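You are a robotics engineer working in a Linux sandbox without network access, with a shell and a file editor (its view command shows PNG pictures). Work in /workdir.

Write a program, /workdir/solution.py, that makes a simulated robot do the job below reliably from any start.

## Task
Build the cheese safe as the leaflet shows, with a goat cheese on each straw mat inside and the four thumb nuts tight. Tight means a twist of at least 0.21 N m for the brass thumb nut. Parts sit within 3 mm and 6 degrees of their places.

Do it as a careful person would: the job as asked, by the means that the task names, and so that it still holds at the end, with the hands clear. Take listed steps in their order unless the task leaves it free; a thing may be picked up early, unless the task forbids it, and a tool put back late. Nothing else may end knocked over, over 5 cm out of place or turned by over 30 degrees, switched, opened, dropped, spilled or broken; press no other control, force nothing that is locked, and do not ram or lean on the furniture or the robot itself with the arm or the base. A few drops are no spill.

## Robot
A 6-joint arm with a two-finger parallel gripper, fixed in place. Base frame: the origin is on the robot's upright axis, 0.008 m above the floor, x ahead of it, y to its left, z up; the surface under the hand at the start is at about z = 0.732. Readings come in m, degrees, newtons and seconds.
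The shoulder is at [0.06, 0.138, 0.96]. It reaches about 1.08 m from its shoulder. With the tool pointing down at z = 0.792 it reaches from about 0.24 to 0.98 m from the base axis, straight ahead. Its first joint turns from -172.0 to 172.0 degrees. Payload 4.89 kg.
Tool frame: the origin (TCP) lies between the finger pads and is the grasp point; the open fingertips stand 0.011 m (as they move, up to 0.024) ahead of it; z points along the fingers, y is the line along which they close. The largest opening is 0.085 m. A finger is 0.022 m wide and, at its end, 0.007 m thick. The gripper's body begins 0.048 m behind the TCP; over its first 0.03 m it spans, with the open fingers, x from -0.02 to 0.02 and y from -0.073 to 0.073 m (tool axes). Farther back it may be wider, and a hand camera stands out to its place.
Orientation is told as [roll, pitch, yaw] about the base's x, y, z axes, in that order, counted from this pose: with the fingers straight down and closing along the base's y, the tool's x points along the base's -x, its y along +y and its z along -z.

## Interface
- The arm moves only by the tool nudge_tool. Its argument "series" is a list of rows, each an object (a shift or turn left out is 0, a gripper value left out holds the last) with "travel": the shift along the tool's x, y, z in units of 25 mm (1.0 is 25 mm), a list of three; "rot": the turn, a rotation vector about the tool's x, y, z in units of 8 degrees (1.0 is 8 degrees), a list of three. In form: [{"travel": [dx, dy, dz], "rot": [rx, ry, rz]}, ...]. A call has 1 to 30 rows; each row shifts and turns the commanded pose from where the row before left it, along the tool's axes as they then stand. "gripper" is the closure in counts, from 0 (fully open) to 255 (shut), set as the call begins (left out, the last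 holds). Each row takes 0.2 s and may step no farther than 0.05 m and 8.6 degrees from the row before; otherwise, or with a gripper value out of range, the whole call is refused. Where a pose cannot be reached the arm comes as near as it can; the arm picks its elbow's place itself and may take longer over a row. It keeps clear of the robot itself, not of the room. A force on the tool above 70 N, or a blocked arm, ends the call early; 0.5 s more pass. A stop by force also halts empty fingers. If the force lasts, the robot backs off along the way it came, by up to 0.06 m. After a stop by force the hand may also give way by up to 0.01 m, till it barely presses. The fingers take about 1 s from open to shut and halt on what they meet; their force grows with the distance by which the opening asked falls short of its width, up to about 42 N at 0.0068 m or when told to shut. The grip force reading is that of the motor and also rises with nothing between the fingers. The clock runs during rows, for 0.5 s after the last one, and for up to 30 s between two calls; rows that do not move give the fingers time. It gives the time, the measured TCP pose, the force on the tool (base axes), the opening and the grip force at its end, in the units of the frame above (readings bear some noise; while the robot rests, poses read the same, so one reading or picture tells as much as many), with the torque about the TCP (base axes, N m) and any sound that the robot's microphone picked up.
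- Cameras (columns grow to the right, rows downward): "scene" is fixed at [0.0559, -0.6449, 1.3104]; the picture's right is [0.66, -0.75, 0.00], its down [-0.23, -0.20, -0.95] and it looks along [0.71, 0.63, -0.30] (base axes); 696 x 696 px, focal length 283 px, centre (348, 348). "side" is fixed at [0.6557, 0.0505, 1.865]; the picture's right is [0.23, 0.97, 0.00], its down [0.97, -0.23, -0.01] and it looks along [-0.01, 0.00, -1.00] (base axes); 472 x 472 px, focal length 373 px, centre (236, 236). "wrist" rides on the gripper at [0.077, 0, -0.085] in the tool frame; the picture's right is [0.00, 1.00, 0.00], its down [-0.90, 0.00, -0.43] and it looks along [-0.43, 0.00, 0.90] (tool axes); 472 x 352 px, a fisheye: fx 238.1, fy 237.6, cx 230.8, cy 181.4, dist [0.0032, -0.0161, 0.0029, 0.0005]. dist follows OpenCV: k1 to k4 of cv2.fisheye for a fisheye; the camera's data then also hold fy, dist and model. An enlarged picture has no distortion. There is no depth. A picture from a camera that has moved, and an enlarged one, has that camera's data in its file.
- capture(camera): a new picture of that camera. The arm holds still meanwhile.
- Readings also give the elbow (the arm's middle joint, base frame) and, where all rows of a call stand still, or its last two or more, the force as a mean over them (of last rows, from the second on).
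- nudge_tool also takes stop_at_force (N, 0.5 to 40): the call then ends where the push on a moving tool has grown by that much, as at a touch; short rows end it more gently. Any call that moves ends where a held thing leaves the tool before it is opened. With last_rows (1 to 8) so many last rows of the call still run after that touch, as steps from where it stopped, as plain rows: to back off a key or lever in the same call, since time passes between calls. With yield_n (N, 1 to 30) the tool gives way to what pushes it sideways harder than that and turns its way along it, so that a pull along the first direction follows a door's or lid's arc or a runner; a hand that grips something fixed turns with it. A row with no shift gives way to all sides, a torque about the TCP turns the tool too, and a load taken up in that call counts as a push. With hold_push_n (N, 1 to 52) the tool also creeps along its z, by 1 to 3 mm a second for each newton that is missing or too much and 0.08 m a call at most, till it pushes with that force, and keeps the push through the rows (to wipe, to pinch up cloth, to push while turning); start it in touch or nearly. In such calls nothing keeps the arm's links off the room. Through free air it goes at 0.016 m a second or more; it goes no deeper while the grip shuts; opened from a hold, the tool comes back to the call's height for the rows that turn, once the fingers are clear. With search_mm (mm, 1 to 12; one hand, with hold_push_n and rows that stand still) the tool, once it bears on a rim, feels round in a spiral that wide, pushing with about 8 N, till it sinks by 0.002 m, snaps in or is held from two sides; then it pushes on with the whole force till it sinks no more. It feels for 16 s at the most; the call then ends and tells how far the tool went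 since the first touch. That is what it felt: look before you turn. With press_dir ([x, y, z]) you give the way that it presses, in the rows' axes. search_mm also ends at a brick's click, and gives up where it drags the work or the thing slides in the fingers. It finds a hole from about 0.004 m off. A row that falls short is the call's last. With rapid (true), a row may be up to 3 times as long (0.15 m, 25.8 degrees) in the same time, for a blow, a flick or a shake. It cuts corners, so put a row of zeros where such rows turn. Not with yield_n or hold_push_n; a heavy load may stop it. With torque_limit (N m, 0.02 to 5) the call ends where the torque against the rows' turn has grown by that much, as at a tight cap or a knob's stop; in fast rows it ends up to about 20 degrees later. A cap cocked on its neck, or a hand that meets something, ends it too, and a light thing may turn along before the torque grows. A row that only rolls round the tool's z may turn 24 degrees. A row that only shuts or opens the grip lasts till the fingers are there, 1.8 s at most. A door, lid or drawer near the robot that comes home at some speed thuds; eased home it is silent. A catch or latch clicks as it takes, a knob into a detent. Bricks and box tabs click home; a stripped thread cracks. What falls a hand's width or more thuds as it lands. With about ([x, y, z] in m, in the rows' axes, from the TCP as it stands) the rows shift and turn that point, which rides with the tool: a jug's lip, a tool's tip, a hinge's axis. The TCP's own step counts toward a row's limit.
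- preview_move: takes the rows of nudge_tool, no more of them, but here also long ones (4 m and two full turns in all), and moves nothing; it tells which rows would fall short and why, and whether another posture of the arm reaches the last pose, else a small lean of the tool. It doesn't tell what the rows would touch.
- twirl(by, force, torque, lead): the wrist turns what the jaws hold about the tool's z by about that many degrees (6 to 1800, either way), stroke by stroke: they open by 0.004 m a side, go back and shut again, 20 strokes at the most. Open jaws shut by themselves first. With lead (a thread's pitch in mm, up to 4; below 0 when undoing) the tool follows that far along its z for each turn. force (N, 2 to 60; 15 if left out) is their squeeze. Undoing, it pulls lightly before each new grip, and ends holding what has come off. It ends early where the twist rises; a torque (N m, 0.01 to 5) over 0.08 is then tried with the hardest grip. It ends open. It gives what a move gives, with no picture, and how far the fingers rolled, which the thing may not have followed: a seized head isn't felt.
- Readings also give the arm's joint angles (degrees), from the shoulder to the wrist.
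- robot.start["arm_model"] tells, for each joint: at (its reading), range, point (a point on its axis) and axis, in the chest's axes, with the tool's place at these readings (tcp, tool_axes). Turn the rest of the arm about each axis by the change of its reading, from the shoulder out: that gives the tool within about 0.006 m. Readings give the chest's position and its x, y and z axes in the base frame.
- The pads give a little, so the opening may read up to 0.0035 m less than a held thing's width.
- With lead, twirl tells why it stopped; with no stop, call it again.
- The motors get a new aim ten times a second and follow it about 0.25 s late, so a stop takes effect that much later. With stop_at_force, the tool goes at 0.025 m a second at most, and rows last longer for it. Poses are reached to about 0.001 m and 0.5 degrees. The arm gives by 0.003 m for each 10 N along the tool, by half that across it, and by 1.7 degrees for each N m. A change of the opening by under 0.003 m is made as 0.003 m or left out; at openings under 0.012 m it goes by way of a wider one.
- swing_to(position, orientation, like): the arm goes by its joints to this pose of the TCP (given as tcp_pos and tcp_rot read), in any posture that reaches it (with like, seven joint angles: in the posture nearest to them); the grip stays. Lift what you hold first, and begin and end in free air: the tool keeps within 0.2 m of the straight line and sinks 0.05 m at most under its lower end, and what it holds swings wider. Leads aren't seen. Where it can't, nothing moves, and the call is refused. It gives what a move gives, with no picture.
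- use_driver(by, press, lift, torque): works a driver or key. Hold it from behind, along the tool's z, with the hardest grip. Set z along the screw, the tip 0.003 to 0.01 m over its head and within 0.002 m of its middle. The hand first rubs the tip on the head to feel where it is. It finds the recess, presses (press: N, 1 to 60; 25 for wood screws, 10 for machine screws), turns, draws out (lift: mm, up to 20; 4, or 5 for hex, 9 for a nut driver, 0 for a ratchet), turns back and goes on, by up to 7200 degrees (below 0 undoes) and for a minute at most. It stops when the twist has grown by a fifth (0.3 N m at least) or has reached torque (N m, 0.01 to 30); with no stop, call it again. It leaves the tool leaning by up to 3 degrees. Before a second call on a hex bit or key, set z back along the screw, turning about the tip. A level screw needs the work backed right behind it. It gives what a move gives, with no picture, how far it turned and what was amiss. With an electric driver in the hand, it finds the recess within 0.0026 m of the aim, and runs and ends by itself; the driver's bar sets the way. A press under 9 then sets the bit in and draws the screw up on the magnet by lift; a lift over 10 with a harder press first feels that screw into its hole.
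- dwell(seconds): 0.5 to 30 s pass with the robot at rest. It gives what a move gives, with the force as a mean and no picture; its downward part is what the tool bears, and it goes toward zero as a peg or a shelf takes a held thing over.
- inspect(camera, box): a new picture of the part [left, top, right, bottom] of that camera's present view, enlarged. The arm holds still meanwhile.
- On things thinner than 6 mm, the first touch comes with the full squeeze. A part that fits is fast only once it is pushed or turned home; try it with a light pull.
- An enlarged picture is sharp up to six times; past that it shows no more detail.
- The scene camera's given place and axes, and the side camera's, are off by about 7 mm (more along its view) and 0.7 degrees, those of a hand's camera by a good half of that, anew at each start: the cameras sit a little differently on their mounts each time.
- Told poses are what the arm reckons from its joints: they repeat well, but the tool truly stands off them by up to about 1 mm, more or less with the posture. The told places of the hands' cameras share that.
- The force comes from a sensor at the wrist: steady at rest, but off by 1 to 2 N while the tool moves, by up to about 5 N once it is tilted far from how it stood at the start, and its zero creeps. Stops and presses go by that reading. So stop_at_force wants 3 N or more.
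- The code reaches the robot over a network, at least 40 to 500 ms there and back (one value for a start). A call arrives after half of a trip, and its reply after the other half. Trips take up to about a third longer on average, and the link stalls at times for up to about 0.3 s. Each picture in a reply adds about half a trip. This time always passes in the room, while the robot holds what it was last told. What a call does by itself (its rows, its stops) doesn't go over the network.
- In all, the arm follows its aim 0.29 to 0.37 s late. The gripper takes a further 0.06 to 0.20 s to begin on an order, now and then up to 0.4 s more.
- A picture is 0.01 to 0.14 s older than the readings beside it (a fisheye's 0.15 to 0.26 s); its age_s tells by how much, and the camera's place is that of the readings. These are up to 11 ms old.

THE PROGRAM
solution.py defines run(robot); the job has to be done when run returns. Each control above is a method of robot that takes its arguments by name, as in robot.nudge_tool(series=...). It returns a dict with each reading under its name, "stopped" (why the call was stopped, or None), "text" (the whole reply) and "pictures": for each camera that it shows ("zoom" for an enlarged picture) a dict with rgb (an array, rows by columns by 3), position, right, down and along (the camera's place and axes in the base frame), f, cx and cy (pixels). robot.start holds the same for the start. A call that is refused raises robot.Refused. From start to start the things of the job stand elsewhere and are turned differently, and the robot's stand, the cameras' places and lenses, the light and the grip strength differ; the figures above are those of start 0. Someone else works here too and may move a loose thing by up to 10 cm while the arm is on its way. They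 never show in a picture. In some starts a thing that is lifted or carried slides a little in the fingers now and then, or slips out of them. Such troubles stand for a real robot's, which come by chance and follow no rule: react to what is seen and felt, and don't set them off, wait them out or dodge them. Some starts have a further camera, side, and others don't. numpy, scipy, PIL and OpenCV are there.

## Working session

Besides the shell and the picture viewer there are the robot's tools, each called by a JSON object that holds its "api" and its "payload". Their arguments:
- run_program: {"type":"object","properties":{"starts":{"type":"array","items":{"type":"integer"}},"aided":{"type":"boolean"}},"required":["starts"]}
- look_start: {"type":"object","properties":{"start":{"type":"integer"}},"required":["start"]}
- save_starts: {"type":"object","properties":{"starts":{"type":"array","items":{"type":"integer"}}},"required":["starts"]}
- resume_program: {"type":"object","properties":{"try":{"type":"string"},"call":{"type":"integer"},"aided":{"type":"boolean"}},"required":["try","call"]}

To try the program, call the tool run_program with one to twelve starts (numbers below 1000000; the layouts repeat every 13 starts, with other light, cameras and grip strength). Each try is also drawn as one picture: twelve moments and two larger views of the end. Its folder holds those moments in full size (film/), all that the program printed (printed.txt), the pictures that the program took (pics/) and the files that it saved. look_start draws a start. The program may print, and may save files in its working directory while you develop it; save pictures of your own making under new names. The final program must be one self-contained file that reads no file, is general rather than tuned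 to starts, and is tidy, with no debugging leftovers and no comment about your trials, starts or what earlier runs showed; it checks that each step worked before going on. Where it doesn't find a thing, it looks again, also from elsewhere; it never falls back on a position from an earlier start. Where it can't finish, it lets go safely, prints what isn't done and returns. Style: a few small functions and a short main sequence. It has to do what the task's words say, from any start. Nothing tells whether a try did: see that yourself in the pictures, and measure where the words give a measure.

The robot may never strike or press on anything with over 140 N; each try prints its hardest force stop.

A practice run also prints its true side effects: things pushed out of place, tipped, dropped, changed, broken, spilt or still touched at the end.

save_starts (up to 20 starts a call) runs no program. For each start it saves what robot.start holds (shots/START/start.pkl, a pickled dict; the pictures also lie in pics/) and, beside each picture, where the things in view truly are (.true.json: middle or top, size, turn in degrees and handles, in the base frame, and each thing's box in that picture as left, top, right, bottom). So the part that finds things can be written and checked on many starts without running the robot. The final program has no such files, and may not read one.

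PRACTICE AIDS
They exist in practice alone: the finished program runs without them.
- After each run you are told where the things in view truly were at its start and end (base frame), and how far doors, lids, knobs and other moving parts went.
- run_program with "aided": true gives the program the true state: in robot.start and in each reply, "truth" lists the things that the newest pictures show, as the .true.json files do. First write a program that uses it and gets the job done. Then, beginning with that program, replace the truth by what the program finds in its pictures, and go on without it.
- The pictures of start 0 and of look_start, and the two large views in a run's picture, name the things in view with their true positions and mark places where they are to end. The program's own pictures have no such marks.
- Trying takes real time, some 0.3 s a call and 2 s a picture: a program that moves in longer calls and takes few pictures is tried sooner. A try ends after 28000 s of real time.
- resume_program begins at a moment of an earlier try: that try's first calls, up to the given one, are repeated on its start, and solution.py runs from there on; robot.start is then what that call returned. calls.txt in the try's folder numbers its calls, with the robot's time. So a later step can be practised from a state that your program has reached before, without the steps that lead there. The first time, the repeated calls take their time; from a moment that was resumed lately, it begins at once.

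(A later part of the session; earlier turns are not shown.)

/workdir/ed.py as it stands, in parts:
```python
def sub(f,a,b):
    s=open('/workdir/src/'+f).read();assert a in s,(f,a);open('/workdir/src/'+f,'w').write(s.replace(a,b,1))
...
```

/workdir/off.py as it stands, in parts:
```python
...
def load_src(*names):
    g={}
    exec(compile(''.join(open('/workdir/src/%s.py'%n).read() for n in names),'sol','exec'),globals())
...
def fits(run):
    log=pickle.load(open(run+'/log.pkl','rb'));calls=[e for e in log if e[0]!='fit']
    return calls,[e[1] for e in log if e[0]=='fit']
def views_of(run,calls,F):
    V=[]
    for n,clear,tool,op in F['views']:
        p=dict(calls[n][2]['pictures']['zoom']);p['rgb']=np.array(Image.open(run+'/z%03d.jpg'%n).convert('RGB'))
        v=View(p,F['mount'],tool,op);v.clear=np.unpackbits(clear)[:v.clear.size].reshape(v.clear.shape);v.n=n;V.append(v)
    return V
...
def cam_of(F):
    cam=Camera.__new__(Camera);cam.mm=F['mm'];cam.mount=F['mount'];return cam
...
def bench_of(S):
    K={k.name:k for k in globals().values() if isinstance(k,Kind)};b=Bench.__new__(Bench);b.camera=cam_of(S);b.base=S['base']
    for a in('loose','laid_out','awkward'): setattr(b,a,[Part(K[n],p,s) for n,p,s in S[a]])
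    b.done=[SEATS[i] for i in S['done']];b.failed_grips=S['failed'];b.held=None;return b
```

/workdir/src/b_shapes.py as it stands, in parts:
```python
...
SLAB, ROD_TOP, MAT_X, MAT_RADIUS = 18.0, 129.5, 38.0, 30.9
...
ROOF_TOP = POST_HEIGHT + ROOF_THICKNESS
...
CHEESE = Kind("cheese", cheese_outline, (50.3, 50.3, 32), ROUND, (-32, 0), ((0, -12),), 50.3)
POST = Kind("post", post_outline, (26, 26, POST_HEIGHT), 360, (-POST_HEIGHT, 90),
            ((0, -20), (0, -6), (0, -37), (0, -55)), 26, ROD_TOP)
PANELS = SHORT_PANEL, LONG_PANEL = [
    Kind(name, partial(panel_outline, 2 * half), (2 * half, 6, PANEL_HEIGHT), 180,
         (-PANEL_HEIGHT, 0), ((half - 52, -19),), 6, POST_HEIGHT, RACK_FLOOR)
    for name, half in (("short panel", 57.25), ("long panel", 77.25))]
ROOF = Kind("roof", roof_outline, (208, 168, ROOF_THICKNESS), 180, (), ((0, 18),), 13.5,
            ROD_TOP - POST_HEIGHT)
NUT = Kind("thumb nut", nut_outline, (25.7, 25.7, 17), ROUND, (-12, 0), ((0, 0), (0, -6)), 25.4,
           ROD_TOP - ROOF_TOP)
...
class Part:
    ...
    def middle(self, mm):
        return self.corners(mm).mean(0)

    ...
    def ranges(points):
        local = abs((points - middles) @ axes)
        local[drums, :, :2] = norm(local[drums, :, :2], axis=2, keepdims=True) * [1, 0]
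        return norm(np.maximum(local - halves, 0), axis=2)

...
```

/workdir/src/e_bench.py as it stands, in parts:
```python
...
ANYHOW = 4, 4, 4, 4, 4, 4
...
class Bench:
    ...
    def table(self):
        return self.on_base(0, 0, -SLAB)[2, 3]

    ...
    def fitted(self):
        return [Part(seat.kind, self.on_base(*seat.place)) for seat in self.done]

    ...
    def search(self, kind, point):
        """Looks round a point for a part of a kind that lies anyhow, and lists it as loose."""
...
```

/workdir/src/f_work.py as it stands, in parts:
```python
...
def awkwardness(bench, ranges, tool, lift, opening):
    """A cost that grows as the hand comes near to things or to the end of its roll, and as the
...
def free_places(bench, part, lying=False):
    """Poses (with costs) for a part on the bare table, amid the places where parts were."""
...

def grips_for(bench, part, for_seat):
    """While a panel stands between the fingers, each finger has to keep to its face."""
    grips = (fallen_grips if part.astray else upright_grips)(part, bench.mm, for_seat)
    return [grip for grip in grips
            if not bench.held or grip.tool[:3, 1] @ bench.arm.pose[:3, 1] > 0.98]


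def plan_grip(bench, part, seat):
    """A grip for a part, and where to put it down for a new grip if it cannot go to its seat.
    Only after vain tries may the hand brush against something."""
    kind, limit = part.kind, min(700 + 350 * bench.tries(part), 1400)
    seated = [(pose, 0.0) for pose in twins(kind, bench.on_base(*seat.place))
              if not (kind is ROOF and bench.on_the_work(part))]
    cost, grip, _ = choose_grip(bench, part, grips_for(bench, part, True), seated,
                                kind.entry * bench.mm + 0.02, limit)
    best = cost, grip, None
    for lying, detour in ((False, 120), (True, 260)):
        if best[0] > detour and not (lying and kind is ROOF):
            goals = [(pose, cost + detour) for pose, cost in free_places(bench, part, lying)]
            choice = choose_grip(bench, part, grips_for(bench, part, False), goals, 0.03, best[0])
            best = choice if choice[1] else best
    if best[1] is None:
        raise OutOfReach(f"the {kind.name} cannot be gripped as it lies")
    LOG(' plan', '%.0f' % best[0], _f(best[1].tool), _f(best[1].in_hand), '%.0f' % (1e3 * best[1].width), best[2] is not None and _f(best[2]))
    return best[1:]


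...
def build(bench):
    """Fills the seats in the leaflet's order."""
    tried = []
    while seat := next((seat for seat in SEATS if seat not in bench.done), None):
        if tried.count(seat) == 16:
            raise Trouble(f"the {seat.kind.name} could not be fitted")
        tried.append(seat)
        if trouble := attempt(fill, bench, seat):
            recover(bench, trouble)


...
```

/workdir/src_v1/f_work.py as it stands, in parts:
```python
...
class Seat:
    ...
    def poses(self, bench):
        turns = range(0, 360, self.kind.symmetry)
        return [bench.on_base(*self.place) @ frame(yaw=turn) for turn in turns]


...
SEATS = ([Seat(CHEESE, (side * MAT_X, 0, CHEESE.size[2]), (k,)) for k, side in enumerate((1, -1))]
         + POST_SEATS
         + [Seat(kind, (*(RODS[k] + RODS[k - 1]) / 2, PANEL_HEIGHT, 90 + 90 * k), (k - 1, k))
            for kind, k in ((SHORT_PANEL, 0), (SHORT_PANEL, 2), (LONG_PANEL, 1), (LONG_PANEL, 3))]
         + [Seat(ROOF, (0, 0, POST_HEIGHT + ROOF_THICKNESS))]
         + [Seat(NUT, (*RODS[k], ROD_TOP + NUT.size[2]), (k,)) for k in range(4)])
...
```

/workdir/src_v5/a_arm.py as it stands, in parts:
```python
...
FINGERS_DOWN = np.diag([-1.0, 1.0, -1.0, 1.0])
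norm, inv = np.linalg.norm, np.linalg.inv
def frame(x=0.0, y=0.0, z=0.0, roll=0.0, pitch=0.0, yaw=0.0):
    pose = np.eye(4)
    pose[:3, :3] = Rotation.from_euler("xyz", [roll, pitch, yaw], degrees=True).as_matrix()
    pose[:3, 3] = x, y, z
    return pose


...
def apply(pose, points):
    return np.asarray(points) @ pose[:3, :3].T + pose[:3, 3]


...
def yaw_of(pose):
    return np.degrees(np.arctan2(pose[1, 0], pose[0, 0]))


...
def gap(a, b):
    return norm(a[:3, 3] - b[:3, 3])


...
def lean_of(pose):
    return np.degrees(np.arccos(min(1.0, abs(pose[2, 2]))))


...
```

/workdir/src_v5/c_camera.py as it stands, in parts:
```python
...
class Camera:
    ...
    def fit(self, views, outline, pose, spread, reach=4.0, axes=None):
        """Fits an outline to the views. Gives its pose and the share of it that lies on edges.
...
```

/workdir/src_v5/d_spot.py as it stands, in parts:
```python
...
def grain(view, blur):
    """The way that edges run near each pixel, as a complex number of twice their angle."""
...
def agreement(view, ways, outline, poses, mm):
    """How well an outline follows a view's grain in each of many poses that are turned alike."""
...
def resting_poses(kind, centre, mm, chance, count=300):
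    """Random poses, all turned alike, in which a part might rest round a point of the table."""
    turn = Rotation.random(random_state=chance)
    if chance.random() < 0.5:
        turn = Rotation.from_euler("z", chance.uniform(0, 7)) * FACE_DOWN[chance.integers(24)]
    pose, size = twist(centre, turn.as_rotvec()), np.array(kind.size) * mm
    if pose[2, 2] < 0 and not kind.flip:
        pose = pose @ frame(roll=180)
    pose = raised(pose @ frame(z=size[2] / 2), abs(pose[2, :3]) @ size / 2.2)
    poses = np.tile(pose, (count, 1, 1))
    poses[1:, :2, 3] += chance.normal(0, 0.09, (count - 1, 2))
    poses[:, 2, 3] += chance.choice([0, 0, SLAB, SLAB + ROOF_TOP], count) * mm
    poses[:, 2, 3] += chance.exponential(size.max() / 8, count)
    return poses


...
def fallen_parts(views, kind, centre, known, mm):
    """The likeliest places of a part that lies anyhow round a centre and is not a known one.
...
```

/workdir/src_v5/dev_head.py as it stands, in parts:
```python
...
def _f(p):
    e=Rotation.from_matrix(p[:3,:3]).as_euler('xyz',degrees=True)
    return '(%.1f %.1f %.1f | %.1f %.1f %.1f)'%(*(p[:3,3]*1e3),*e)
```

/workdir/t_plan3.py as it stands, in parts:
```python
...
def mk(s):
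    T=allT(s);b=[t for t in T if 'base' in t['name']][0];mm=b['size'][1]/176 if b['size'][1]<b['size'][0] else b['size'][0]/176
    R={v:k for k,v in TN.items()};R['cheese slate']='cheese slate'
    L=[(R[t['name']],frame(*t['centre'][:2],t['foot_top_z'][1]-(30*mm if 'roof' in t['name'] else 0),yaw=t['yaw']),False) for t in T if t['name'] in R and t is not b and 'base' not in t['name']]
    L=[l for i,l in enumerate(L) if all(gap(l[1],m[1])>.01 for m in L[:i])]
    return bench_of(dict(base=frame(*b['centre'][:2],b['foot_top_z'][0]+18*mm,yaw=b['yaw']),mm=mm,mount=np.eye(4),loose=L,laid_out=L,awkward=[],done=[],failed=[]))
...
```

```bash
cd /workdir && cat rec.py | head -60; cat t_fall.py; cat t_plan3.py; cat t_plan2.py; grep -n "^13[3-7]\b\|^30[4-6]\b" runs/041_start2/calls.txt | cut -c1-200
```

```text
import sys,re,glob
# compact story of runs: rec.py pattern [from to] ; -v for all lines
v='-v' in sys.argv;A=[a for a in sys.argv[1:] if a!='-v'];lo,hi=(int(A[1]),int(A[2])) if len(A)>2 else (0,1e9)
for f in sorted(glob.glob('/workdir/runs/%s/dev.txt'%A[0])):
    print('==',f.split('/')[-2]);last=''
    for l in open(f):
        m=re.match(r'(\d+)/\d+ +(.*)',l)
        if not m:
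            if len(A)<3 and re.match(r"\w+Error",l): print(l.rstrip()[:150])
            continue
        n,t=int(m[1]),m[2]
        if not lo<=n<=hi or t.startswith('spot'): continue
        if not v and not re.match(r'TROUBLE (?!practice)|examine|put|down False|plan \d\d\d|seek|PRACTICE|levered|Traceback',t) and not (t.startswith('plan') and last.startswith(('examine','put'))): continue
        if not v and t.startswith('examine') and last.startswith('examine') and t.split('TRUE')[-1]==last.split('TRUE')[-1]: continue
        last=t
        t=re.sub(r'\([^)]*\)',lambda g:re.sub(r'-?\d+\.\d+',lambda x:('%.1f'%float(x[0])) if v and abs(float(x[0]))<20 else '%d'%round(float(x[0])),g[0]).replace(' | ','|'),t)
        t=re.sub(r'; the commanded pose[^\']*| z \[.*|PRACTICE | M\[[^]]*\]','',t);t=re.sub(r'(?<=[\[ -])0\.(\d{1,3})(?=,|\] yaw)',lambda x:str(int(x[1].ljust(3,'0'))),t)
        print(n,re.sub(' +',' ',t)[:170])
# usage: t_fall.py run:n kindname  : re-run the wide search offline
exec(open('off.py').read());load_src('a_arm','b_shapes','c_camera','d_spot','e_bench')
def LOG(*a): print(*a)
for a in sys.argv[2:]:
    r,n=a.split(':');run='runs/'+r;calls,FS=fits(run);n=int(n)
    F=[F for F in FS if F['who']=='search' and F['n']==n][0];b=bench_of([f for f in FS if 'state' in f and f['n']<=n][-1]['state'])
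    V=views_of(run,calls,F)
    for v in V: v.clear=np.pad(np.ones(np.array(v.rgb.shape[:2]) - 8, np.uint8), 4)
    P=V[-1].pose;c=P[:3,3]+P[:3,2]*(b.table()+.04-P[2,3])/P[2,2];c[2]=b.table();t=time.time()
    fallen_parts(V,globals()[sys.argv[1]],c,b.loose+b.fitted(),b.mm);print(time.time()-t)
exec(open('lay.py').read().split('ims=[]')[0]);load_src('a_arm','b_shapes','c_camera','d_spot','e_bench','f_work')
def LOG(*a): global S;S=a
def mk(s):
    T=allT(s);b=[t for t in T if 'base' in t['name']][0];mm=b['size'][1]/176 if b['size'][1]<b['size'][0] else b['size'][0]/176
    R={v:k for k,v in TN.items()};R['cheese slate']='cheese slate'
    L=[(R[t['name']],frame(*t['centre'][:2],t['foot_top_z'][1]-(30*mm if 'roof' in t['name'] else 0),yaw=t['yaw']),False) for t in T if t['name'] in R and t is not b and 'base' not in t['name']]
    L=[l for i,l in enumerate(L) if all(gap(l[1],m[1])>.01 for m in L[:i])]
    return bench_of(dict(base=frame(*b['centre'][:2],b['foot_top_z'][0]+18*mm,yaw=b['yaw']),mm=mm,mount=np.eye(4),loose=L,laid_out=L,awkward=[],done=[],failed=[]))
def one(a):
    s,si,seed=a;b=mk(s);rng=np.random.default_rng(seed*100+s);seat=SEATS[si];kind=seat.kind
    for st in SEATS[:si+1]:
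        p=min([p for p in b.loose if p.kind is st.kind],key=lambda p:norm(p.pose[:3,3]));b.loose.remove(p)
    b.done=SEATS[:si];size=np.array(kind.size)*b.mm;R=b.ranges();body=np.array(list(product(np.linspace(-0.5, 0.5, 9), repeat=3))) * size
    while True:
        att=frame(roll=rng.choice([90,180,41]) if kind is NUT else 90);u=rng.random()
        m=frame(*(p.pose*(1-u)+u*b.base)[:2,3]+rng.normal(0,.04,2),b.table()+abs(att[2,:3])@size/2,yaw=rng.uniform(0,360))@att
        if R(apply(m,body)).min()>0: break
    part=Part(kind,m@frame(z=size[2]/2),True);b.loose.append(part);t=time.time()
    try: g,goal=plan_grip(b,part,seat);r='%s take lean %.0f'%(S[1],lean_of(g.tool))+(' seat' if goal is None else ' goal tilt %.0f lean %.0f'%(lean_of(goal),lean_of(goal@inv(g.in_hand))))
    except Trouble as e: r=str(e)
    print(s,kind.name,'tilt %.0f'%np.degrees(np.arccos(m[2,2])),'gap %.0f'%(1e3*R(apply(m,body)).min()),r,'%.0fs'%(time.time()-t),flush=True)
from multiprocessing import Pool
if __name__=='__main__': Pool(2).map(one,[(s,int(si),0) for si in sys.argv[1:] for s in range(13)],1)
exec(open('off.py').read());load_src('a_arm','b_shapes','c_camera','d_spot')
t=[t for t in truth(0) if 'long' in t['name']][1];c=t['centre'];top=t['foot_top_z'][1]
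for rock in (0,2,-2):
 for y in (0,180):
  for off in (25,60):
    r=[]
    for lean in range(-40,41,10):
        G=frame(c[0],c[1],top-.1,yaw=t['yaw']+y)@frame(roll=rock)@frame(z=.085)@FINGERS_DOWN@frame(x=off/1e3,pitch=lean)@frame(z=-.013)
        r.append('%.3f/%.3f'%(posture(G)[0],posture(raised(G,.025))[0]))
    print(rock,y,off,int(posture(G)[1]),r)
print(set(t['name'] for s in range(13) for t in truth(s)))
for s in range(13): print([ (t['name'],t['centre'],t['size'],t['yaw']) for t in truth(s) if 'stand' in t['name'] or 'leaf' in t['name']])
133:133 292.9 s nudge_tool
134:134 295.7 s nudge_tool
135:135 297.1 s nudge_tool
136:136 299.4 s nudge_tool
137:137 300.9 s nudge_tool
304:304 669.8 s nudge_tool
305:305 671.2 s nudge_tool
306:306 675.0 s nudge_tool
```

```bash
cd /workdir && cat off.py | head -40; python3 - <<'EOF'
import pickle,numpy as np
L=[l for l in pickle.load(open('runs/041_start2/log.pkl','rb')) if l[0]!='fit']
for n in (133,134,135,136,137,285,286,287,288,304,305,306,307):
    r=L[n][2];print(n,r['tcp_pos'],r['tcp_rot'],r['force'],r['moment'],r['joint angles'])
EOF
ls runs/041_start2/pics | grep -E "^(135|136|306)"
```

```text
import warnings;warnings.simplefilter("ignore")
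import pickle,glob,json,sys,time
from PIL import Image
def load_src(*names):
    g={}
    exec(compile(''.join(open('/workdir/src/%s.py'%n).read() for n in names),'sol','exec'),globals())
def zooms(run):
    log=pickle.load(open(run+'/log.pkl','rb'));files=sorted(glob.glob(run+'/pics/*_zoom.png'),key=lambda f:int(f.split('/')[-1].split('_')[0]));out=[];k=0
    for n,(name,kw,r) in enumerate(log):
        if 'tcp_pos' in r: tool=frame(*r['tcp_pos'],*r['tcp_rot'])@FINGERS_DOWN;op=r['grip_width']
        if name=='inspect':
            p=dict(r['pictures']['zoom']);p['rgb']=np.array(Image.open(files[k]).convert('RGB'));k+=1
            out.append((p,tool,op))
    return out
def truth(s): return json.load(open('/workdir/shots/%d/pics/000_side.true.json'%(s%13)))['things']
def _f(p):
    e=Rotation.from_matrix(p[:3,:3]).as_euler('xyz',degrees=True)
    return '(%.1f %.1f %.1f | %.1f %.1f %.1f)'%(*(p[:3,3]*1e3),*e)
TN={'cheese':'round goat cheese','post':'grooved post','short panel':'short mesh panel','long panel':'long mesh panel','roof':'cheese safe roof','thumb nut':'brass thumb nut','base':'cheese safe base'}
def fits(run):
    log=pickle.load(open(run+'/log.pkl','rb'));calls=[e for e in log if e[0]!='fit']
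    return calls,[e[1] for e in log if e[0]=='fit']
def views_of(run,calls,F):
    V=[]
    for n,clear,tool,op in F['views']:
        p=dict(calls[n][2]['pictures']['zoom']);p['rgb']=np.array(Image.open(run+'/z%03d.jpg'%n).convert('RGB'))
        v=View(p,F['mount'],tool,op);v.clear=np.unpackbits(clear)[:v.clear.size].reshape(v.clear.shape);v.n=n;V.append(v)
    return V
def outline_of(F):
    o=F['outline'];return globals()[o] if isinstance(o,str) else partial(globals()[o[0]],*o[1])
def cam_of(F):
    cam=Camera.__new__(Camera);cam.mm=F['mm'];cam.mount=F['mount'];return cam
def overlay(v,outline,pose,mm,k=1,label=''):
    e=outline(apply(inv(pose),v.pose[:3,3])/mm);P=apply(pose,e[:,:3]*mm);px=v.project(P)
    w=max(2,.0005*v.focal/gap(v.pose,pose));f,nr,st=v.edges_near(P,e[:,3:]@pose[:3,:3].T,w);ok=(abs(((px-f)*nr).sum(1))<.6*w)&(st>3.5);seen=v.shows(P)
    im=cv2.resize(v.rgb.astype(np.uint8),None,fx=k,fy=k,interpolation=cv2.INTER_CUBIC)
    for p,o,s in zip(px,ok,seen):
        if abs(p).max()<2000: cv2.circle(im,tuple(int(x) for x in np.rint(((p+.5)*k-.5)*16)),20,(0,0,255) if not s else (0,255,0) if o else (255,0,0),-1,cv2.LINE_AA,4)
    cv2.putText(im,'%d %s'%(v.n,label),(4,16),0,.55,(0,255,255),2)
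    return im
133 [0.3529, 0.6242, 0.9335] [-0.7, 64.8, 122.2] [1.1, -1.2, -1.0] [-0.06, -0.01, 0.02] [68.6, 59.3, 0.0, 39.9, 48.2, 137.4, -30.4]
134 [0.3531, 0.6244, 0.8032] [-0.8, 64.8, 122.2] [1.1, -1.5, -0.9] [-0.02, 0.0, 0.02] [68.5, 66.3, 0.0, 45.7, 61.0, 137.4, -30.5]
135 [0.3517, 0.6237, 0.7925] [-0.8, 64.8, 122.1] [0.9, -1.2, -0.9] [-0.06, -0.05, 0.03] [68.6, 66.9, 0.0, 46.2, 62.1, 137.4, -30.4]
136 [0.3539, 0.6223, 0.7832] [-0.9, 64.8, 122.0] [1.1, -1.3, -0.2] [-0.03, -0.04, 0.04] [68.4, 67.4, 0.0, 46.6, 63.1, 137.5, -30.5]
137 [0.3539, 0.6223, 0.7833] [-0.9, 64.8, 122.1] [1.1, -1.6, -1.0] [-0.03, -0.02, 0.03] [68.4, 67.4, 0.0, 46.6, 63.1, 137.5, -30.6]
285 [0.3522, 0.6237, 0.8023] [-0.5, 64.9, 122.3] [1.4, -1.6, -0.5] [0.01, 0.02, 0.01] [68.6, 66.4, 0.0, 45.6, 60.8, 137.4, -30.3]
286 [0.3533, 0.6228, 0.7927] [-1.5, 65.2, 121.4] [1.0, -1.1, -1.0] [-0.06, -0.04, 0.02] [68.5, 67.0, 0.0, 46.0, 61.5, 137.7, -29.8]
287 [0.3538, 0.6219, 0.7805] [-1.7, 65.2, 121.2] [0.9, -2.0, -0.5] [-0.04, -0.05, 0.06] [68.5, 67.8, 0.0, 46.3, 62.7, 137.8, -29.7]
288 [0.3538, 0.6219, 0.7808] [-0.8, 64.9, 122.0] [1.2, -2.0, -0.2] [-0.03, -0.07, 0.03] [68.4, 67.7, 0.0, 46.5, 63.0, 137.5, -30.3]
304 [0.3503, 0.6262, 0.8035] [-0.6, 65.1, 122.6] [1.2, -1.8, -0.3] [0.05, 0.01, 0.04] [68.8, 66.6, 0.0, 45.1, 60.3, 137.6, -30.2]
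305 [0.3512, 0.6252, 0.7937] [-0.6, 65.1, 122.1] [1.7, -1.2, -0.8] [-0.04, 0.01, -0.05] [68.7, 67.5, 0.0, 44.8, 60.6, 137.3, -29.9]
306 [0.3541, 0.6225, 0.7702] [-1.6, 64.7, 121.2] [0.6, -1.7, 0.3] [0.02, -0.06, 0.05] [68.4, 68.4, 0.0, 46.6, 64.2, 137.4, -30.3]
307 [0.3541, 0.6225, 0.7702] [-1.5, 64.7, 121.3] [1.0, -1.2, -0.8] [-0.01, -0.02, 0.04] [68.4, 68.4, 0.0, 46.5, 64.1, 137.4, -30.3]
135_zoom.json
135_zoom.png
```

```bash
cd /workdir && python3 - <<'EOF'
from ed import *
sub('f_work.py','''def grips_for(bench, part, for_seat):''','''def regrip_cost(bench, ranges, pose):
    """How awkward it will be to take a lying part from the side of its top, to stand it up."""
    heading = np.degrees(np.arctan2(pose[1, 2], pose[0, 2]))
    slanted = frame(*pose[:2, 3], bench.table() + 0.025, pitch=60, yaw=heading) @ FINGERS_DOWN
    return min(300, *(awkwardness(bench, ranges, slanted @ frame(yaw=roll), 0.03, 0.035)
                      for roll in (0, 180)))


def grips_for(bench, part, for_seat):''')
sub('f_work.py','''    best = cost, grip, None
''','''    best, ranges = (cost, grip, None), bench.ranges(but=part)
''')
sub('f_work.py','''            goals = [(pose, cost + detour) for pose, cost in free_places(bench, part, lying)]
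''','''            goals = [(pose, cost + detour + (regrip_cost(bench, ranges, pose) if lying else 0))
                     for pose, cost in free_places(bench, part, lying)]
''')
sub('f_work.py','tried.count(seat) == 16','tried.count(seat) == 24')
sub('d_spot.py','''    poses[:, 2, 3] += chance.choice([0, 0, SLAB, SLAB + ROOF_TOP], count) * mm
''','''    levels = 0, SLAB, SLAB + CHEESE.size[2], SLAB + ROOF_TOP
    poses[:, 2, 3] += chance.choice(levels, count, p=(0.45, 0.25, 0.1, 0.2)) * mm
''')
EOF
cat > t_chain.py <<'EOF'
exec(open('t_plan3.py').read().split('def one(a)')[0])
def one(a):
    s,si,seed=a;b=mk(s);rng=np.random.default_rng(seed*100+s);seat=SEATS[si];kind=seat.kind
    for st in SEATS[:si+1]:
        p=min([p for p in b.loose if p.kind is st.kind],key=lambda p:norm(p.pose[:3,3]));b.loose.remove(p)
    b.done=SEATS[:si];size=np.array(kind.size)*b.mm;R=b.ranges();body=np.array(list(product(np.linspace(-0.5, 0.5, 9), repeat=3))) * size;b.rim=None
    while True:
        att=frame(roll=rng.choice([90,180,180]) if kind is NUT else 90);u=rng.random()
        m=frame(*(p.pose*(1-u)+u*b.base)[:2,3]+rng.normal(0,.06,2),b.table()+abs(att[2,:3])@size/2,yaw=rng.uniform(0,360))@att
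        if R(apply(m,body)).min()>0: break
    part=Part(kind,m@frame(z=size[2]/2),True);b.loose.append(part);t=time.time();r='';g0=1e3*R(apply(m,body)).min()
    for k in range(6):
        try: g,goal=plan_grip(b,part,seat);r+=' | %s L%.0f'%(S[1],lean_of(g.tool))+(' seat' if goal is None else ' ->tilt %.0f L%.0f'%(lean_of(goal),lean_of(goal@inv(g.in_hand))))
        except Trouble as e: r+=' | no';b.awkward.append(Part(kind,part.pose));continue
        if goal is None: break
        part.pose=goal
    print(s,kind.name,'tilt %.0f'%np.degrees(np.arccos(m[2,2])),'gap %.0f'%g0,r,'%.0fs'%(time.time()-t),flush=True)
from multiprocessing import Pool
if __name__=='__main__': Pool(2).map(one,[(s,int(si),int(sys.argv[1])) for si in sys.argv[2:] for s in range(13)],1)
EOF
nproc; timeout 570 python3 t_chain.py 0 13 4
```

```text
2
0 thumb nut tilt 180 gap 21  | 472 L30 ->tilt 90 L60 | 239 L30 ->tilt 0 L60 | 28 L0 seat 6s
1 thumb nut tilt 180 gap 28  | 427 L30 ->tilt 90 L60 | 226 L30 ->tilt 0 L60 | 24 L0 seat 10s
2 thumb nut tilt 180 gap 5  | 435 L30 ->tilt 90 L60 | 224 L30 ->tilt 0 L60 | 26 L0 seat 7s
3 thumb nut tilt 180 gap 40  | 426 L30 ->tilt 90 L60 | 224 L30 ->tilt 0 L60 | 22 L0 seat 10s
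4 thumb nut tilt 180 gap 25  | 444 L30 ->tilt 90 L60 | 223 L30 ->tilt 0 L60 | 24 L0 seat 12s
5 thumb nut tilt 180 gap 4  | 445 L30 ->tilt 90 L60 | 229 L45 ->tilt 0 L45 | 25 L0 seat 7s
7 thumb nut tilt 90 gap 67  | 242 L30 ->tilt 0 L60 | 29 L0 seat 4s
6 thumb nut tilt 180 gap 124  | 425 L30 ->tilt 90 L60 | 222 L45 ->tilt 0 L45 | 21 L0 seat 14s
8 thumb nut tilt 180 gap 55  | 442 L30 ->tilt 90 L60 | 237 L45 ->tilt 0 L45 | 27 L0 seat 12s
11 thumb nut tilt 90 gap 64  | 414 L0 ->tilt 90 L0 | 220 L30 ->tilt 0 L60 | 22 L0 seat 10s
9 thumb nut tilt nan gap 131  | 433 L30 ->tilt 90 L60 | 226 L45 ->tilt 0 L45 | 26 L0 seat 15s
12 thumb nut tilt 90 gap 86  | 231 L30 ->tilt 0 L60 | 24 L0 seat 4s
1 post tilt 90 gap 13  | 465 L0 ->tilt 90 L0 | 211 L0 ->tilt 0 L90 | 4 L0 seat 9s
0 post tilt 90 gap 12  | 512 L0 ->tilt 90 L0 | 219 L0 ->tilt 0 L90 | 147 L0 ->tilt 0 L0 | 148 L0 ->tilt 0 L0 | 148 L0 ->tilt 0 L0 | 148 L0 ->tilt 0 L0 14s
3 post tilt 90 gap 80  | 91 L65 seat 0s
2 post tilt 90 gap 22  | 218 L0 ->tilt 0 L90 | 3 L0 seat 3s
5 post tilt 90 gap 6  | 207 L0 ->tilt 0 L90 | 3 L0 seat 2s
4 post tilt 90 gap 33  | 203 L0 ->tilt 0 L90 | 3 L0 seat 2s
7 post tilt 90 gap 8  | 220 L0 ->tilt 0 L90 | 3 L0 seat 2s
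8 post tilt 90 gap 0  | 101 L65 seat 0s
6 post tilt 90 gap 46  | 222 L30 ->tilt 0 L60 | 3 L0 seat 3s
11 post tilt 90 gap 8  | 203 L0 ->tilt 0 L90 | 2 L0 seat 2s
9 post tilt 90 gap 10  | 228 L30 ->tilt 0 L60 | 3 L0 seat 4s
12 post tilt 90 gap 3  | 237 L15 ->tilt 0 L75 | 2 L0 seat 3smultiprocessing.pool.RemoteTraceback: 
"""
Traceback (most recent call last):
  File "/workdir/t_chain.py", line 3, in one
    s,si,seed=a;b=mk(s);rng=np.random.default_rng(seed*100+s);seat=SEATS[si];kind=seat.kind
                  ~~^^^
  File "<string>", line 4, in mk
IndexError: list index out of range
"""

The above exception was the direct cause of the following exception:

Traceback (most recent call last):
  File "/workdir/t_chain.py", line 19, in <module>
    if __name__=='__main__': Pool(2).map(one,[(s,int(si),int(sys.argv[1])) for si in sys.argv[2:] for s in range(13)],1)
                             ~~~~~~~~~~~^^^^^^^^^^^^^^^^^^^^^^^^^^^^^^^^^^^^^^^^^^^^^^^^^^^^^^^^^^^^^^^^^^^^^^^^^^^^^^^^
IndexError: list index out of range
```

```bash
cd /workdir && cat > t_c2.py <<'EOF'
exec(open('t_plan3.py').read().split('def one(a)')[0])
b=mk(0);b.rim=None;print(_f(b.base),b.mm);
for p in b.loose: print(p.kind.name,_f(p.pose))
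for si in range(15):
    seat=SEATS[si];p=min([p for p in b.loose if p.kind is seat.kind],key=lambda p:norm(p.pose[:3,3]))
    g,goal=plan_grip(b,p,seat);print(si,S[1],goal is None);b.loose.remove(p);b.done.append(seat)
EOF
python3 t_c2.py; grep -h " plan " runs/0{38,39,40}*/dev.txt | awk '$NF=="False"{print $3}' | sort -n | tail -30 | tr '\n' ' '
```

```text
(794.0 -17.0 747.9 | 0.0 0.0 -102.0) 0.0009375000000000001
post (717.0 -81.0 851.0 | 0.0 0.0 -12.0)
post (751.0 74.0 851.0 | 0.0 0.0 -101.0)
post (870.0 49.0 851.0 | 0.0 0.0 167.0)
post (836.0 -107.0 851.0 | 0.0 0.0 80.0)
short panel (730.0 -22.0 850.0 | 0.0 0.0 -102.0)
short panel (777.0 -94.0 850.0 | 0.0 0.0 168.0)
long panel (762.0 252.0 737.0 | 0.0 0.0 90.0)
long panel (852.0 -29.0 850.0 | 0.0 0.0 78.0)
cheese (786.0 -51.0 778.0 | 0.0 0.0 -132.0)
cheese (802.0 18.0 778.0 | 0.0 0.0 -84.0)
roof (794.0 -16.0 860.9 | 0.0 0.0 -102.0)
thumb nut (636.0 31.0 747.0 | 0.0 0.0 -167.0)
thumb nut (597.0 88.0 747.0 | 0.0 0.0 79.0)
thumb nut (952.0 -68.0 747.0 | 0.0 0.0 68.0)
thumb nut (959.0 62.0 747.0 | 0.0 0.0 -148.0)
thumb nut (636.0 31.0 772.0 | 0.0 0.0 -167.0)
thumb nut (563.0 -73.0 806.0 | 0.0 0.0 -179.0)
cheese slate (669.0 -238.0 739.0 | 0.0 0.0 -119.0)
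thumb nut (563.0 -75.0 786.0 | 0.0 0.0 180.0)
thumb nut (563.0 -75.0 761.0 | 0.0 0.0 -180.0)
30 30 30 30 30 30 31 31 31 31 31 31 31 31 31 31 32 33 33 35 45 47 48 48 50 50 53 56 56 88 Traceback (most recent call last):
  File "/workdir/t_c2.py", line 6, in <module>
    g,goal=plan_grip(b,p,seat);print(si,S[1],goal is None);b.loose.remove(p);b.done.append(seat)
           ~~~~~~~~~^^^^^^^^^^
  File "sol", line 1351, in plan_grip
OutOfReach: the cheese cannot be gripped as it lies
```

```bash
cd /workdir && timeout 500 python3 t_fall.py POST 041_start2:367 041_start2:194 041_start2:106; python3 rec.py '041_start[1345]' | cut -c1-150; python3 rec.py 041_start237 0 250 | cut -c1-150
```

```text
  fallen post ['0.35', '0.32', '0.31', '0.30', '0.30'] ['(673.8 311.8 752.7 | -90.7 45.0 -86.0)', '(795.0 162.1 780.1 | 64.5 -58.0 140.6)', '(511.9 279.1 754.1 | 88.1 1.7 -76.2)']
17.436456203460693
  fallen post ['0.66', '0.64', '0.61', '0.59', '0.57'] ['(508.4 405.3 774.1 | 89.7 0.6 -154.4)']
17.53230619430542
  fallen post ['0.72', '0.41', '0.36', '0.35', '0.34'] ['(354.5 623.9 757.7 | 86.2 -83.8 -143.2)', '(501.9 298.4 769.4 | -95.5 43.3 94.6)', '(500.8 295.8 753.9 | -89.0 -3.1 90.3)']
17.352822303771973
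== 041_start1
158 DROP post 7 18
176 examine post (535 230 755|82 89 -90) 0.98 
192 examine post (535 230 755|80 89 -91) 0.98 
192 plan 216 (541 231 768|-179 0 -172) (6 0 13|180 -90 0) 26 (496 200 854|0 0 -103)
207 put (0 0 -2|0 0 0) F[ 0.6 0.9 -0.9] 
221 examine post (498 205 853|0 0 167) 1.00 
221 plan 2 (498 205 846|180 0 -103) (0 0 -7|180 0 90) 26 False
523 plan 190 (803 26 772|180 15 -30) (0 0 13|180 -15 180) 26 (547 280 760|0 0 -30)
538 put (0 0 0|0 0 0) F[0.9 1.1 1.1] 
550 examine thumb nut (547 280 760|0 0 0) 1.00 
550 plan 25 (547 280 772|180 0 -165) (0 0 13|180 0 180) 26 False
== 041_start3
96 DROP post 8 24
114 examine post (284 426 754|-7 -90 12) 1.00 
130 examine post (284 426 754|54 -90 -49) 0.99 
130 plan 82 (290 427 762|-180 -60 5) (-10 0 -1|180 30 0) 27 False
139 TROUBLE a part slipped out of the fingers (289 426 943|0 60 -174)
157 examine post (290 432 753|45 -90 -42) 1.00 
173 examine post (290 432 753|76 -90 -73) 0.99 
173 plan 85 (297 433 762|-179 -60 3) (-10 0 -1|180 30 0) 27 False
212 TROUBLE a part slipped out of the fingers (424 443 1031|0 0 57)
230 examine post (408 472 854|0 0 164) 1.00 
246 examine post (408 472 854|0 0 164) 1.00 
246 plan 3 (408 472 846|180 0 -106) (0 0 -8|180 0 90) 27 False
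== 041_start4
70 TROUBLE a part slipped out of the fingers (418 318 945|0 0 42)
88 examine cheese (416 320 766|1 -1 -28) 0.99 
102 examine cheese (417 320 734|-179 -1 -30) 0.99 
102 plan 11 (416 320 764|-180 1 -162) (0 0 -2|-180 0 -180) 51 False
136 DROP post 5 13
154 examine post (444 424 844|0 0 -98) 1.00 
170 examine post (444 424 844|0 0 -98) 1.00 
170 plan 2 (444 424 837|180 0 172) (0 0 -7|180 0 -90) 26 False
239 DROP post 17 25
257 examine post (766 394 749|105 -13 134) 0.98 
269 examine post (766 394 749|105 -13 134) 0.98 
269 plan 234 (757 380 766|-166 15 47) (20 0 13|-90 0 -90) 26 (453 333 845|0 0 30)
285 put (-1 0 -1|0 0 0) F[-1. 0.5 0.7] 
304 examine post (451 334 844|0 0 30) 1.00 
304 plan 3 (451 334 837|-180 0 -150) (0 0 -7|180 0 180) 26 False
530 TROUBLE a part slipped out of the fingers (383 185 962|0 0 2)
548 examine thumb nut (383 185 751|0 -1 174) 1.00 
558 examine thumb nut (383 185 751|0 0 30) 1.00 
558 plan 24 (383 185 764|180 0 160) (0 0 13|-180 0 -180) 26 False
== 041_start5
96 DROP post 6 17
114 examine post (748 344 755|-66 -89 -48) 0.99 
130 examine post (748 344 755|-35 -90 -79) 1.00 
130 plan 239 (746 338 776|-180 0 66) (6 0 22|0 90 0) 26 (589 132 851|0 0 86)
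143 put (0 0 -2|0 0 0) F[-0.4 4.5 2.9] 
158 examine post (590 136 851|0 0 87) 0.99 
158 plan 4 (590 136 844|-180 0 87) (0 0 -7|180 0 0) 26 False
199 DROP post 12 20
217 examine post (778 88 773|-90 1 -45) 0.96 
229 examine post (778 88 773|-90 0 -45) 0.93 
229 plan 443 (705 15 790|180 0 -135) (-103 0 17|90 0 -90) 26 (598 -45 755|-90 0 -180)
242 put (0 -5 1|0 0 0) F[-0.5 -1. 0.3] 
260 examine post (599 -48 754|-90 0 -180) 0.98 
260 plan 104 (599 -46 764|-180 -60 90) (-10 0 3|150 0 -90) 26 False
332 DROP post 14 21
350 examine post (721 170 755|-174 90 -23) 0.94 
366 examine post (722 170 755|-90 0 61) 0.88 
366 plan 216 (723 169 771|180 15 151) (6 0 15|105 0 90) 26 (589 132 851|0 0 146)
380 put (1 1 -2|0 0 0) F[3.5 1.1 3.7] 
394 examine post (590 134 851|0 0 -123) 0.99 
394 plan 2 (590 134 844|180 0 -123) (0 0 -7|180 0 0) 26 False
== 041_start237
126 TROUBLE a part slipped out of the fingers (471 349 1031|0 0 4)
144 examine post (465 364 854|0 0 102) 0.99 
160 examine post (465 364 854|0 0 102) 1.00 
160 plan 3 (465 364 846|-180 0 -168) (0 0 -8|180 0 90) 27 False
```

```bash
cd /workdir && python3 - <<'EOF'
import cv2,glob,numpy as np
ims=[cv2.resize(cv2.imread(f),(480,480)) for f in sorted(glob.glob('runs/041_start2/z36[0-7].jpg'))]
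cv2.imwrite('pics/m.png',np.vstack([np.hstack(ims[:2]),np.hstack(ims[2:4])]))
EOF
```

```text
(no output)
```

View /workdir/pics/m.png

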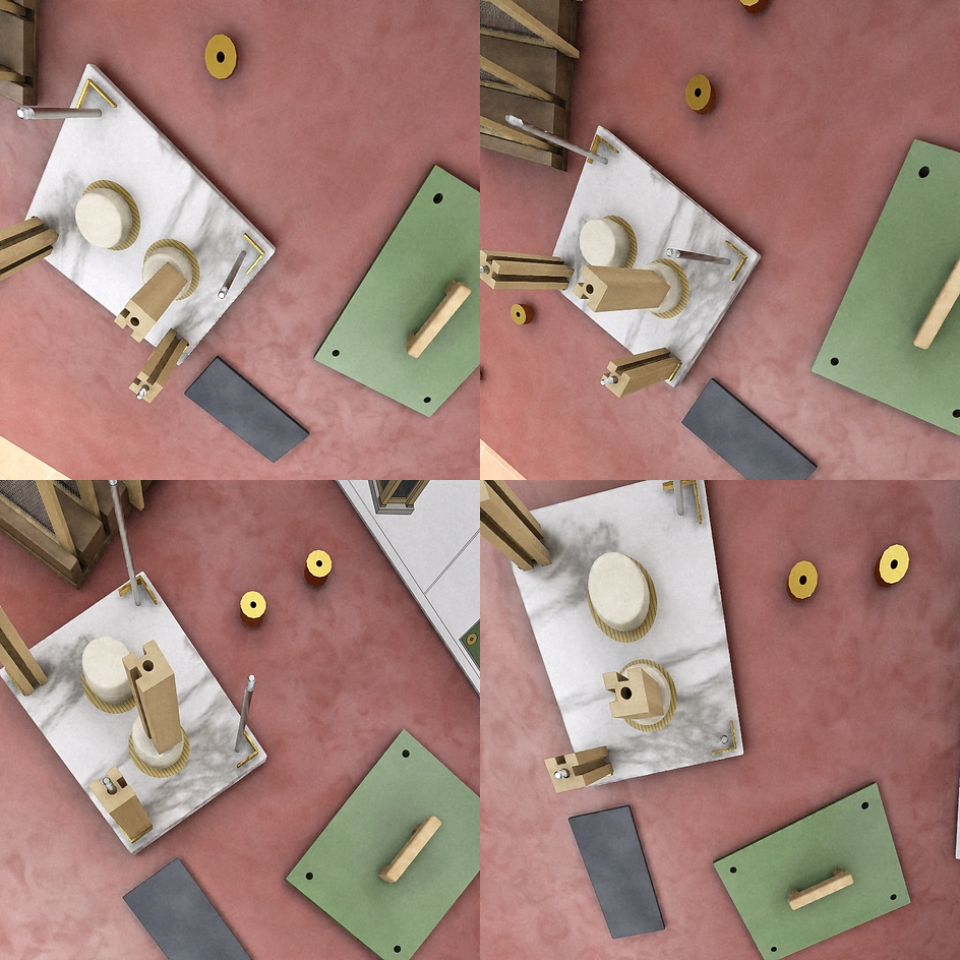

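```bash
cd /workdir && cat > t_f2.py <<'EOF'
exec(open('off.py').read());load_src('a_arm','b_shapes','c_camera','d_spot','e_bench')
def LOG(*a): print(*a)
run='runs/041_start2';calls,FS=fits(run);n=367
F=[F for F in FS if F['who']=='search' and F['n']==n][0];b=bench_of([f for f in FS if 'state' in f and f['n']<=n][-1]['state'])
V=views_of(run,calls,F)
for v in V: v.clear=np.pad(np.ones(np.array(v.rgb.shape[:2]) - 8, np.uint8), 4)
P=V[-1].pose;c=P[:3,3]+P[:3,2]*(b.table()+.04-P[2,3])/P[2,2];c[2]=b.table();print(c,[v.rgb.shape for v in V])
T=frame(.586,.348,.847+.054,yaw=93);T,q=cam_of(F).fit(V,POST.outline,T,ANYHOW);print(_f(T),q,b.table())
pixel = norm(V[0].pose[:3, 3] - c) / V[0].focal
for share in (1,.7,.5,.3,.12):
    reach=share*0.0006*np.sqrt(110);G=[grain(v,reach/pixel) for v in V]
    Ps=np.array([frame(dx,0,dz)@T for dx,dz in ((0,0),(.005,0),(.01,0),(.02,0),(.03,0),(0,-.02),(0,-.05))])
    print(share,np.round(np.mean([agreement(v,g,POST.outline,Ps,b.mm) for v,g in zip(V,G)],0),2))
    ch=np.random.default_rng(0)
    S=sorted([np.mean([agreement(v,g,POST.outline,p,b.mm) for v,g in zip(V,G)],0).max() for p in (resting_poses(POST,c,b.mm,ch) for _ in range(300))])[::-1];print('   rivals',np.round(S[:61:10],2))
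EOF
python3 t_f2.py
```

```text
[0.63262253 0.10364229 0.74359702] [(472, 472, 3), (472, 472, 3), (472, 472, 3), (472, 472, 3)]
(586.4 348.6 900.5 | -0.2 0.2 93.5) 0.9395161290322581 0.7435970182860079
1 [ 0.37  0.22  0.13  0.06 -0.    0.23  0.14]
   rivals [0.46 0.34 0.31 0.29 0.28 0.26 0.25]
0.7 [ 0.48  0.19  0.15  0.07 -0.    0.23  0.15]
   rivals [0.45 0.31 0.28 0.26 0.25 0.23 0.22]
0.5 [ 0.58  0.16  0.18  0.07 -0.    0.24  0.16]
   rivals [0.44 0.28 0.26 0.24 0.23 0.21 0.2 ]
0.3 [0.65 0.12 0.2  0.06 0.   0.23 0.16]
   rivals [0.39 0.25 0.23 0.21 0.2  0.19 0.18]
0.12 [0.66 0.1  0.19 0.06 0.01 0.21 0.15]
   rivals [0.32 0.21 0.19 0.18 0.17 0.16 0.15]
```

```bash
cd /workdir && cat > t_fall2.py <<'EOF'
# re-run every recorded search that led to a find; report whether the new search finds the same part
exec(open('off.py').read());load_src('a_arm','b_shapes','c_camera','d_spot','e_bench')
import re
def LOG(*a): global S;S=a
KN={k.name:k for k in (POST,CHEESE,NUT,ROOF,*PANELS)}
def one(a):
    run,n,name,T=a;calls,FS=fits(run);kind=KN[name]
    F=[F for F in FS if F['who']=='search' and F['n']==n][0];st=[f for f in FS if 'state' in f and f['n']<=n][-1];b=bench_of(st['state'])
    if 'part' in st: b.loose=[p for p in b.loose if gap(p.pose,st['part'][1])>1e-6]
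    V=views_of(run,calls,F)
    for v in V: v.clear=np.pad(np.ones(np.array(v.rgb.shape[:2]) - 8, np.uint8), 4)
    v=V[-1];d=v.pose[:3,:3]@np.r_[(np.array(v.rgb.shape[1::-1])/2-v.centre)/v.focal,1];c=v.pose[:3,3]+d*(b.table()+.04-v.pose[2,3])/d[2];c[2]=b.table()
    T=Part(kind,frame(*np.array(T[:3])/1e3,*T[3:]));out=[]
    for sh in SH:
        P=fallen_parts(V,kind,c+[sh,0,0],b.loose+b.fitted(),b.mm)
        out.append(([int(1e3*norm(p.middle(b.mm)-T.middle(b.mm))) for p in P],S[2][0]))
    print(run[5:],n,name,'tilt %.0f'%lean_of(T.pose),out,flush=True)
J=[]
if sys.argv[1]=='2': SH=[0,.01,-.01,.02];J=[('runs/041_start2',367,'post',[586.4,348.6,900.5,0,0,93])]
else:
  SH=[0]
  for f in sorted(glob.glob('runs/%s/dev.txt'%sys.argv[1])):
    last=None
    for l in open(f):
        if m:=re.match(r"(\d+)/\d+ +fallen ([a-z ]+) \[",l): last=int(m[1]),m[2]
        elif ' fill ' in l: last=None
        elif last and (m:=re.search(r'examine [a-z ]+ \((.*)\) (\S+)',l)) and float(m[2])>.74 and last[1] in KN:
            J.append((f[:-8],*last,[float(x) for x in m[1].replace('|','').split()]));last=None
from multiprocessing import Pool
if __name__=='__main__': print(len(J));Pool(2).map(one,J,1)
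EOF
timeout 200 python3 t_fall2.py 2; timeout 370 python3 t_fall2.py '041*'
```

```text
1
041_start2 367 post tilt 0 [([120, 56, 139], '0.36'), ([154, 141, 111], '0.39'), ([145, 110, 95], '0.41'), ([107, 145, 116], '0.37')]
22
041_start1 168 post tilt 90 [([2], '0.66')]
041_start2 106 post tilt 90 [([1], '0.73')]
041_start2 194 post tilt 90 [([0], '0.65')]
041_start2 468 cheese tilt 0 [([21, 19], '0.45')]
041_start2 492 cheese tilt 0 [([20, 19], '0.49')]
041_start237 136 post tilt 0 [([0, 209, 221], '0.70')]
041_start237 399 roof tilt 0 [([0], '0.75')]
041_start237 521 thumb nut tilt 90 [([3], '1.22')]
041_start237 558 thumb nut tilt 0 [([5], '1.38')]
041_start237 594 thumb nut tilt 0 [([3], '1.46')]
041_start237 679 thumb nut tilt 0 [([2], '1.36')]
041_start237 730 thumb nut tilt 90 [([124], '0.61')]
041_start3 106 post tilt 90 [([1], '0.68')]
041_start3 149 post tilt 90 [([1], '0.72')]
041_start3 222 post tilt 0 [([1, 188], '0.70')]
041_start4 80 cheese tilt 1 [([1], '0.74')]
041_start4 146 post tilt 0 [([258, 161, 266], '0.41')]
041_start4 249 post tilt 75 [([0], '0.61')]
041_start4 540 thumb nut tilt 1 [([0], '1.63')]
041_start5 106 post tilt 90 [([2], '0.67')]
041_start5 209 post tilt 90 [([3], '0.58')]
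041_start5 342 post tilt 90 [([1], '0.71')]
```

```bash
cd /workdir && cat > t_f3.py <<'EOF'
exec(open('t_f2.py').read().split('pixel =')[0])
c[:2]=.649,.315;kind=POST;mm=b.mm
pixel = norm(V[0].pose[:3, 3] - c) / V[0].focal;print(pixel)
reach=0.0006*np.sqrt(110);G=[grain(v,reach/pixel) for v in V];ch=np.random.default_rng(0);M=Part(POST,T).middle(mm);R=[];H=[]
for _ in range(1500):
    p=resting_poses(POST,c,mm,ch);s=np.mean([agreement(v,g,POST.outline,p,mm) for v,g in zip(V,G)],0)
    mid=p[:, :3, 3] - kind.size[2] * mm / 2 * p[:, :3, 2];d=(mid-M)*1e3;R.append(s.max())
    for k in np.where((norm(d[:,:2],axis=1)<8)&(abs(d[:,2])<25))[0]:
        if lean_of(p[k])<10: H.append((round(s[k],2),round(s.max(),2),np.round(d[k]),round(yaw_of(p[k])),round(p[k][2,2])))
print(np.sort(R)[::-1][[0,20,100,200,300]]);print(len(H))
for h in sorted(H,key=lambda h:-h[0])[:12]: print(*h)
for y in range(0,360,15): print(y,'%.2f'%np.mean([agreement(v,g,POST.outline,np.array([T@frame(yaw=y)]),mm) for v,g in zip(V,G)]),end='; ')
EOF
python3 t_f3.py
```

```text
[0.63262253 0.10364229 0.74359702] [(472, 472, 3), (472, 472, 3), (472, 472, 3), (472, 472, 3)]
(586.4 348.6 900.5 | -0.2 0.2 93.5) 0.9395161290322581 0.7435970182860079
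0.0011916309700455944
[0.46252132 0.40137212 0.34819246 0.30793829 0.27540024]
48
0.24 0.24 [ 1.  3. -5.] 106 1
0.24 0.24 [ 3.  3. -9.] 4 1
0.23 0.23 [ 0.  6. -7.] 83 1
0.23 0.23 [-4.  2.  3.] -9 1
0.21 0.21 [6. 2. 0.] -8 1
0.19 0.19 [  3.   0. -17.] 173 1
0.19 0.19 [ -5.  -0. -17.] 96 -1
0.19 0.19 [1. 7. 4.] 84 -1
0.19 0.2 [  1.   3. -20.] 0 1
0.19 0.23 [  2.   4. -16.] -9 1
0.19 0.19 [ 1. -7.  7.] 173 -1
0.18 0.18 [  3.  -2. -12.] 3 1
0 0.34; 15 0.30; 30 0.21; 45 0.19; 60 0.22; 75 0.25; 90 0.35; 105 0.31; 120 0.25; 135 0.21; 150 0.21; 165 0.24; 180 0.30; 195 0.25; 210 0.20; 225 0.20; 240 0.23; 255 0.24; 270 0.32; 285 0.26; 300 0.17; 315 0.17; 330 0.20; 345 0.26; 
```

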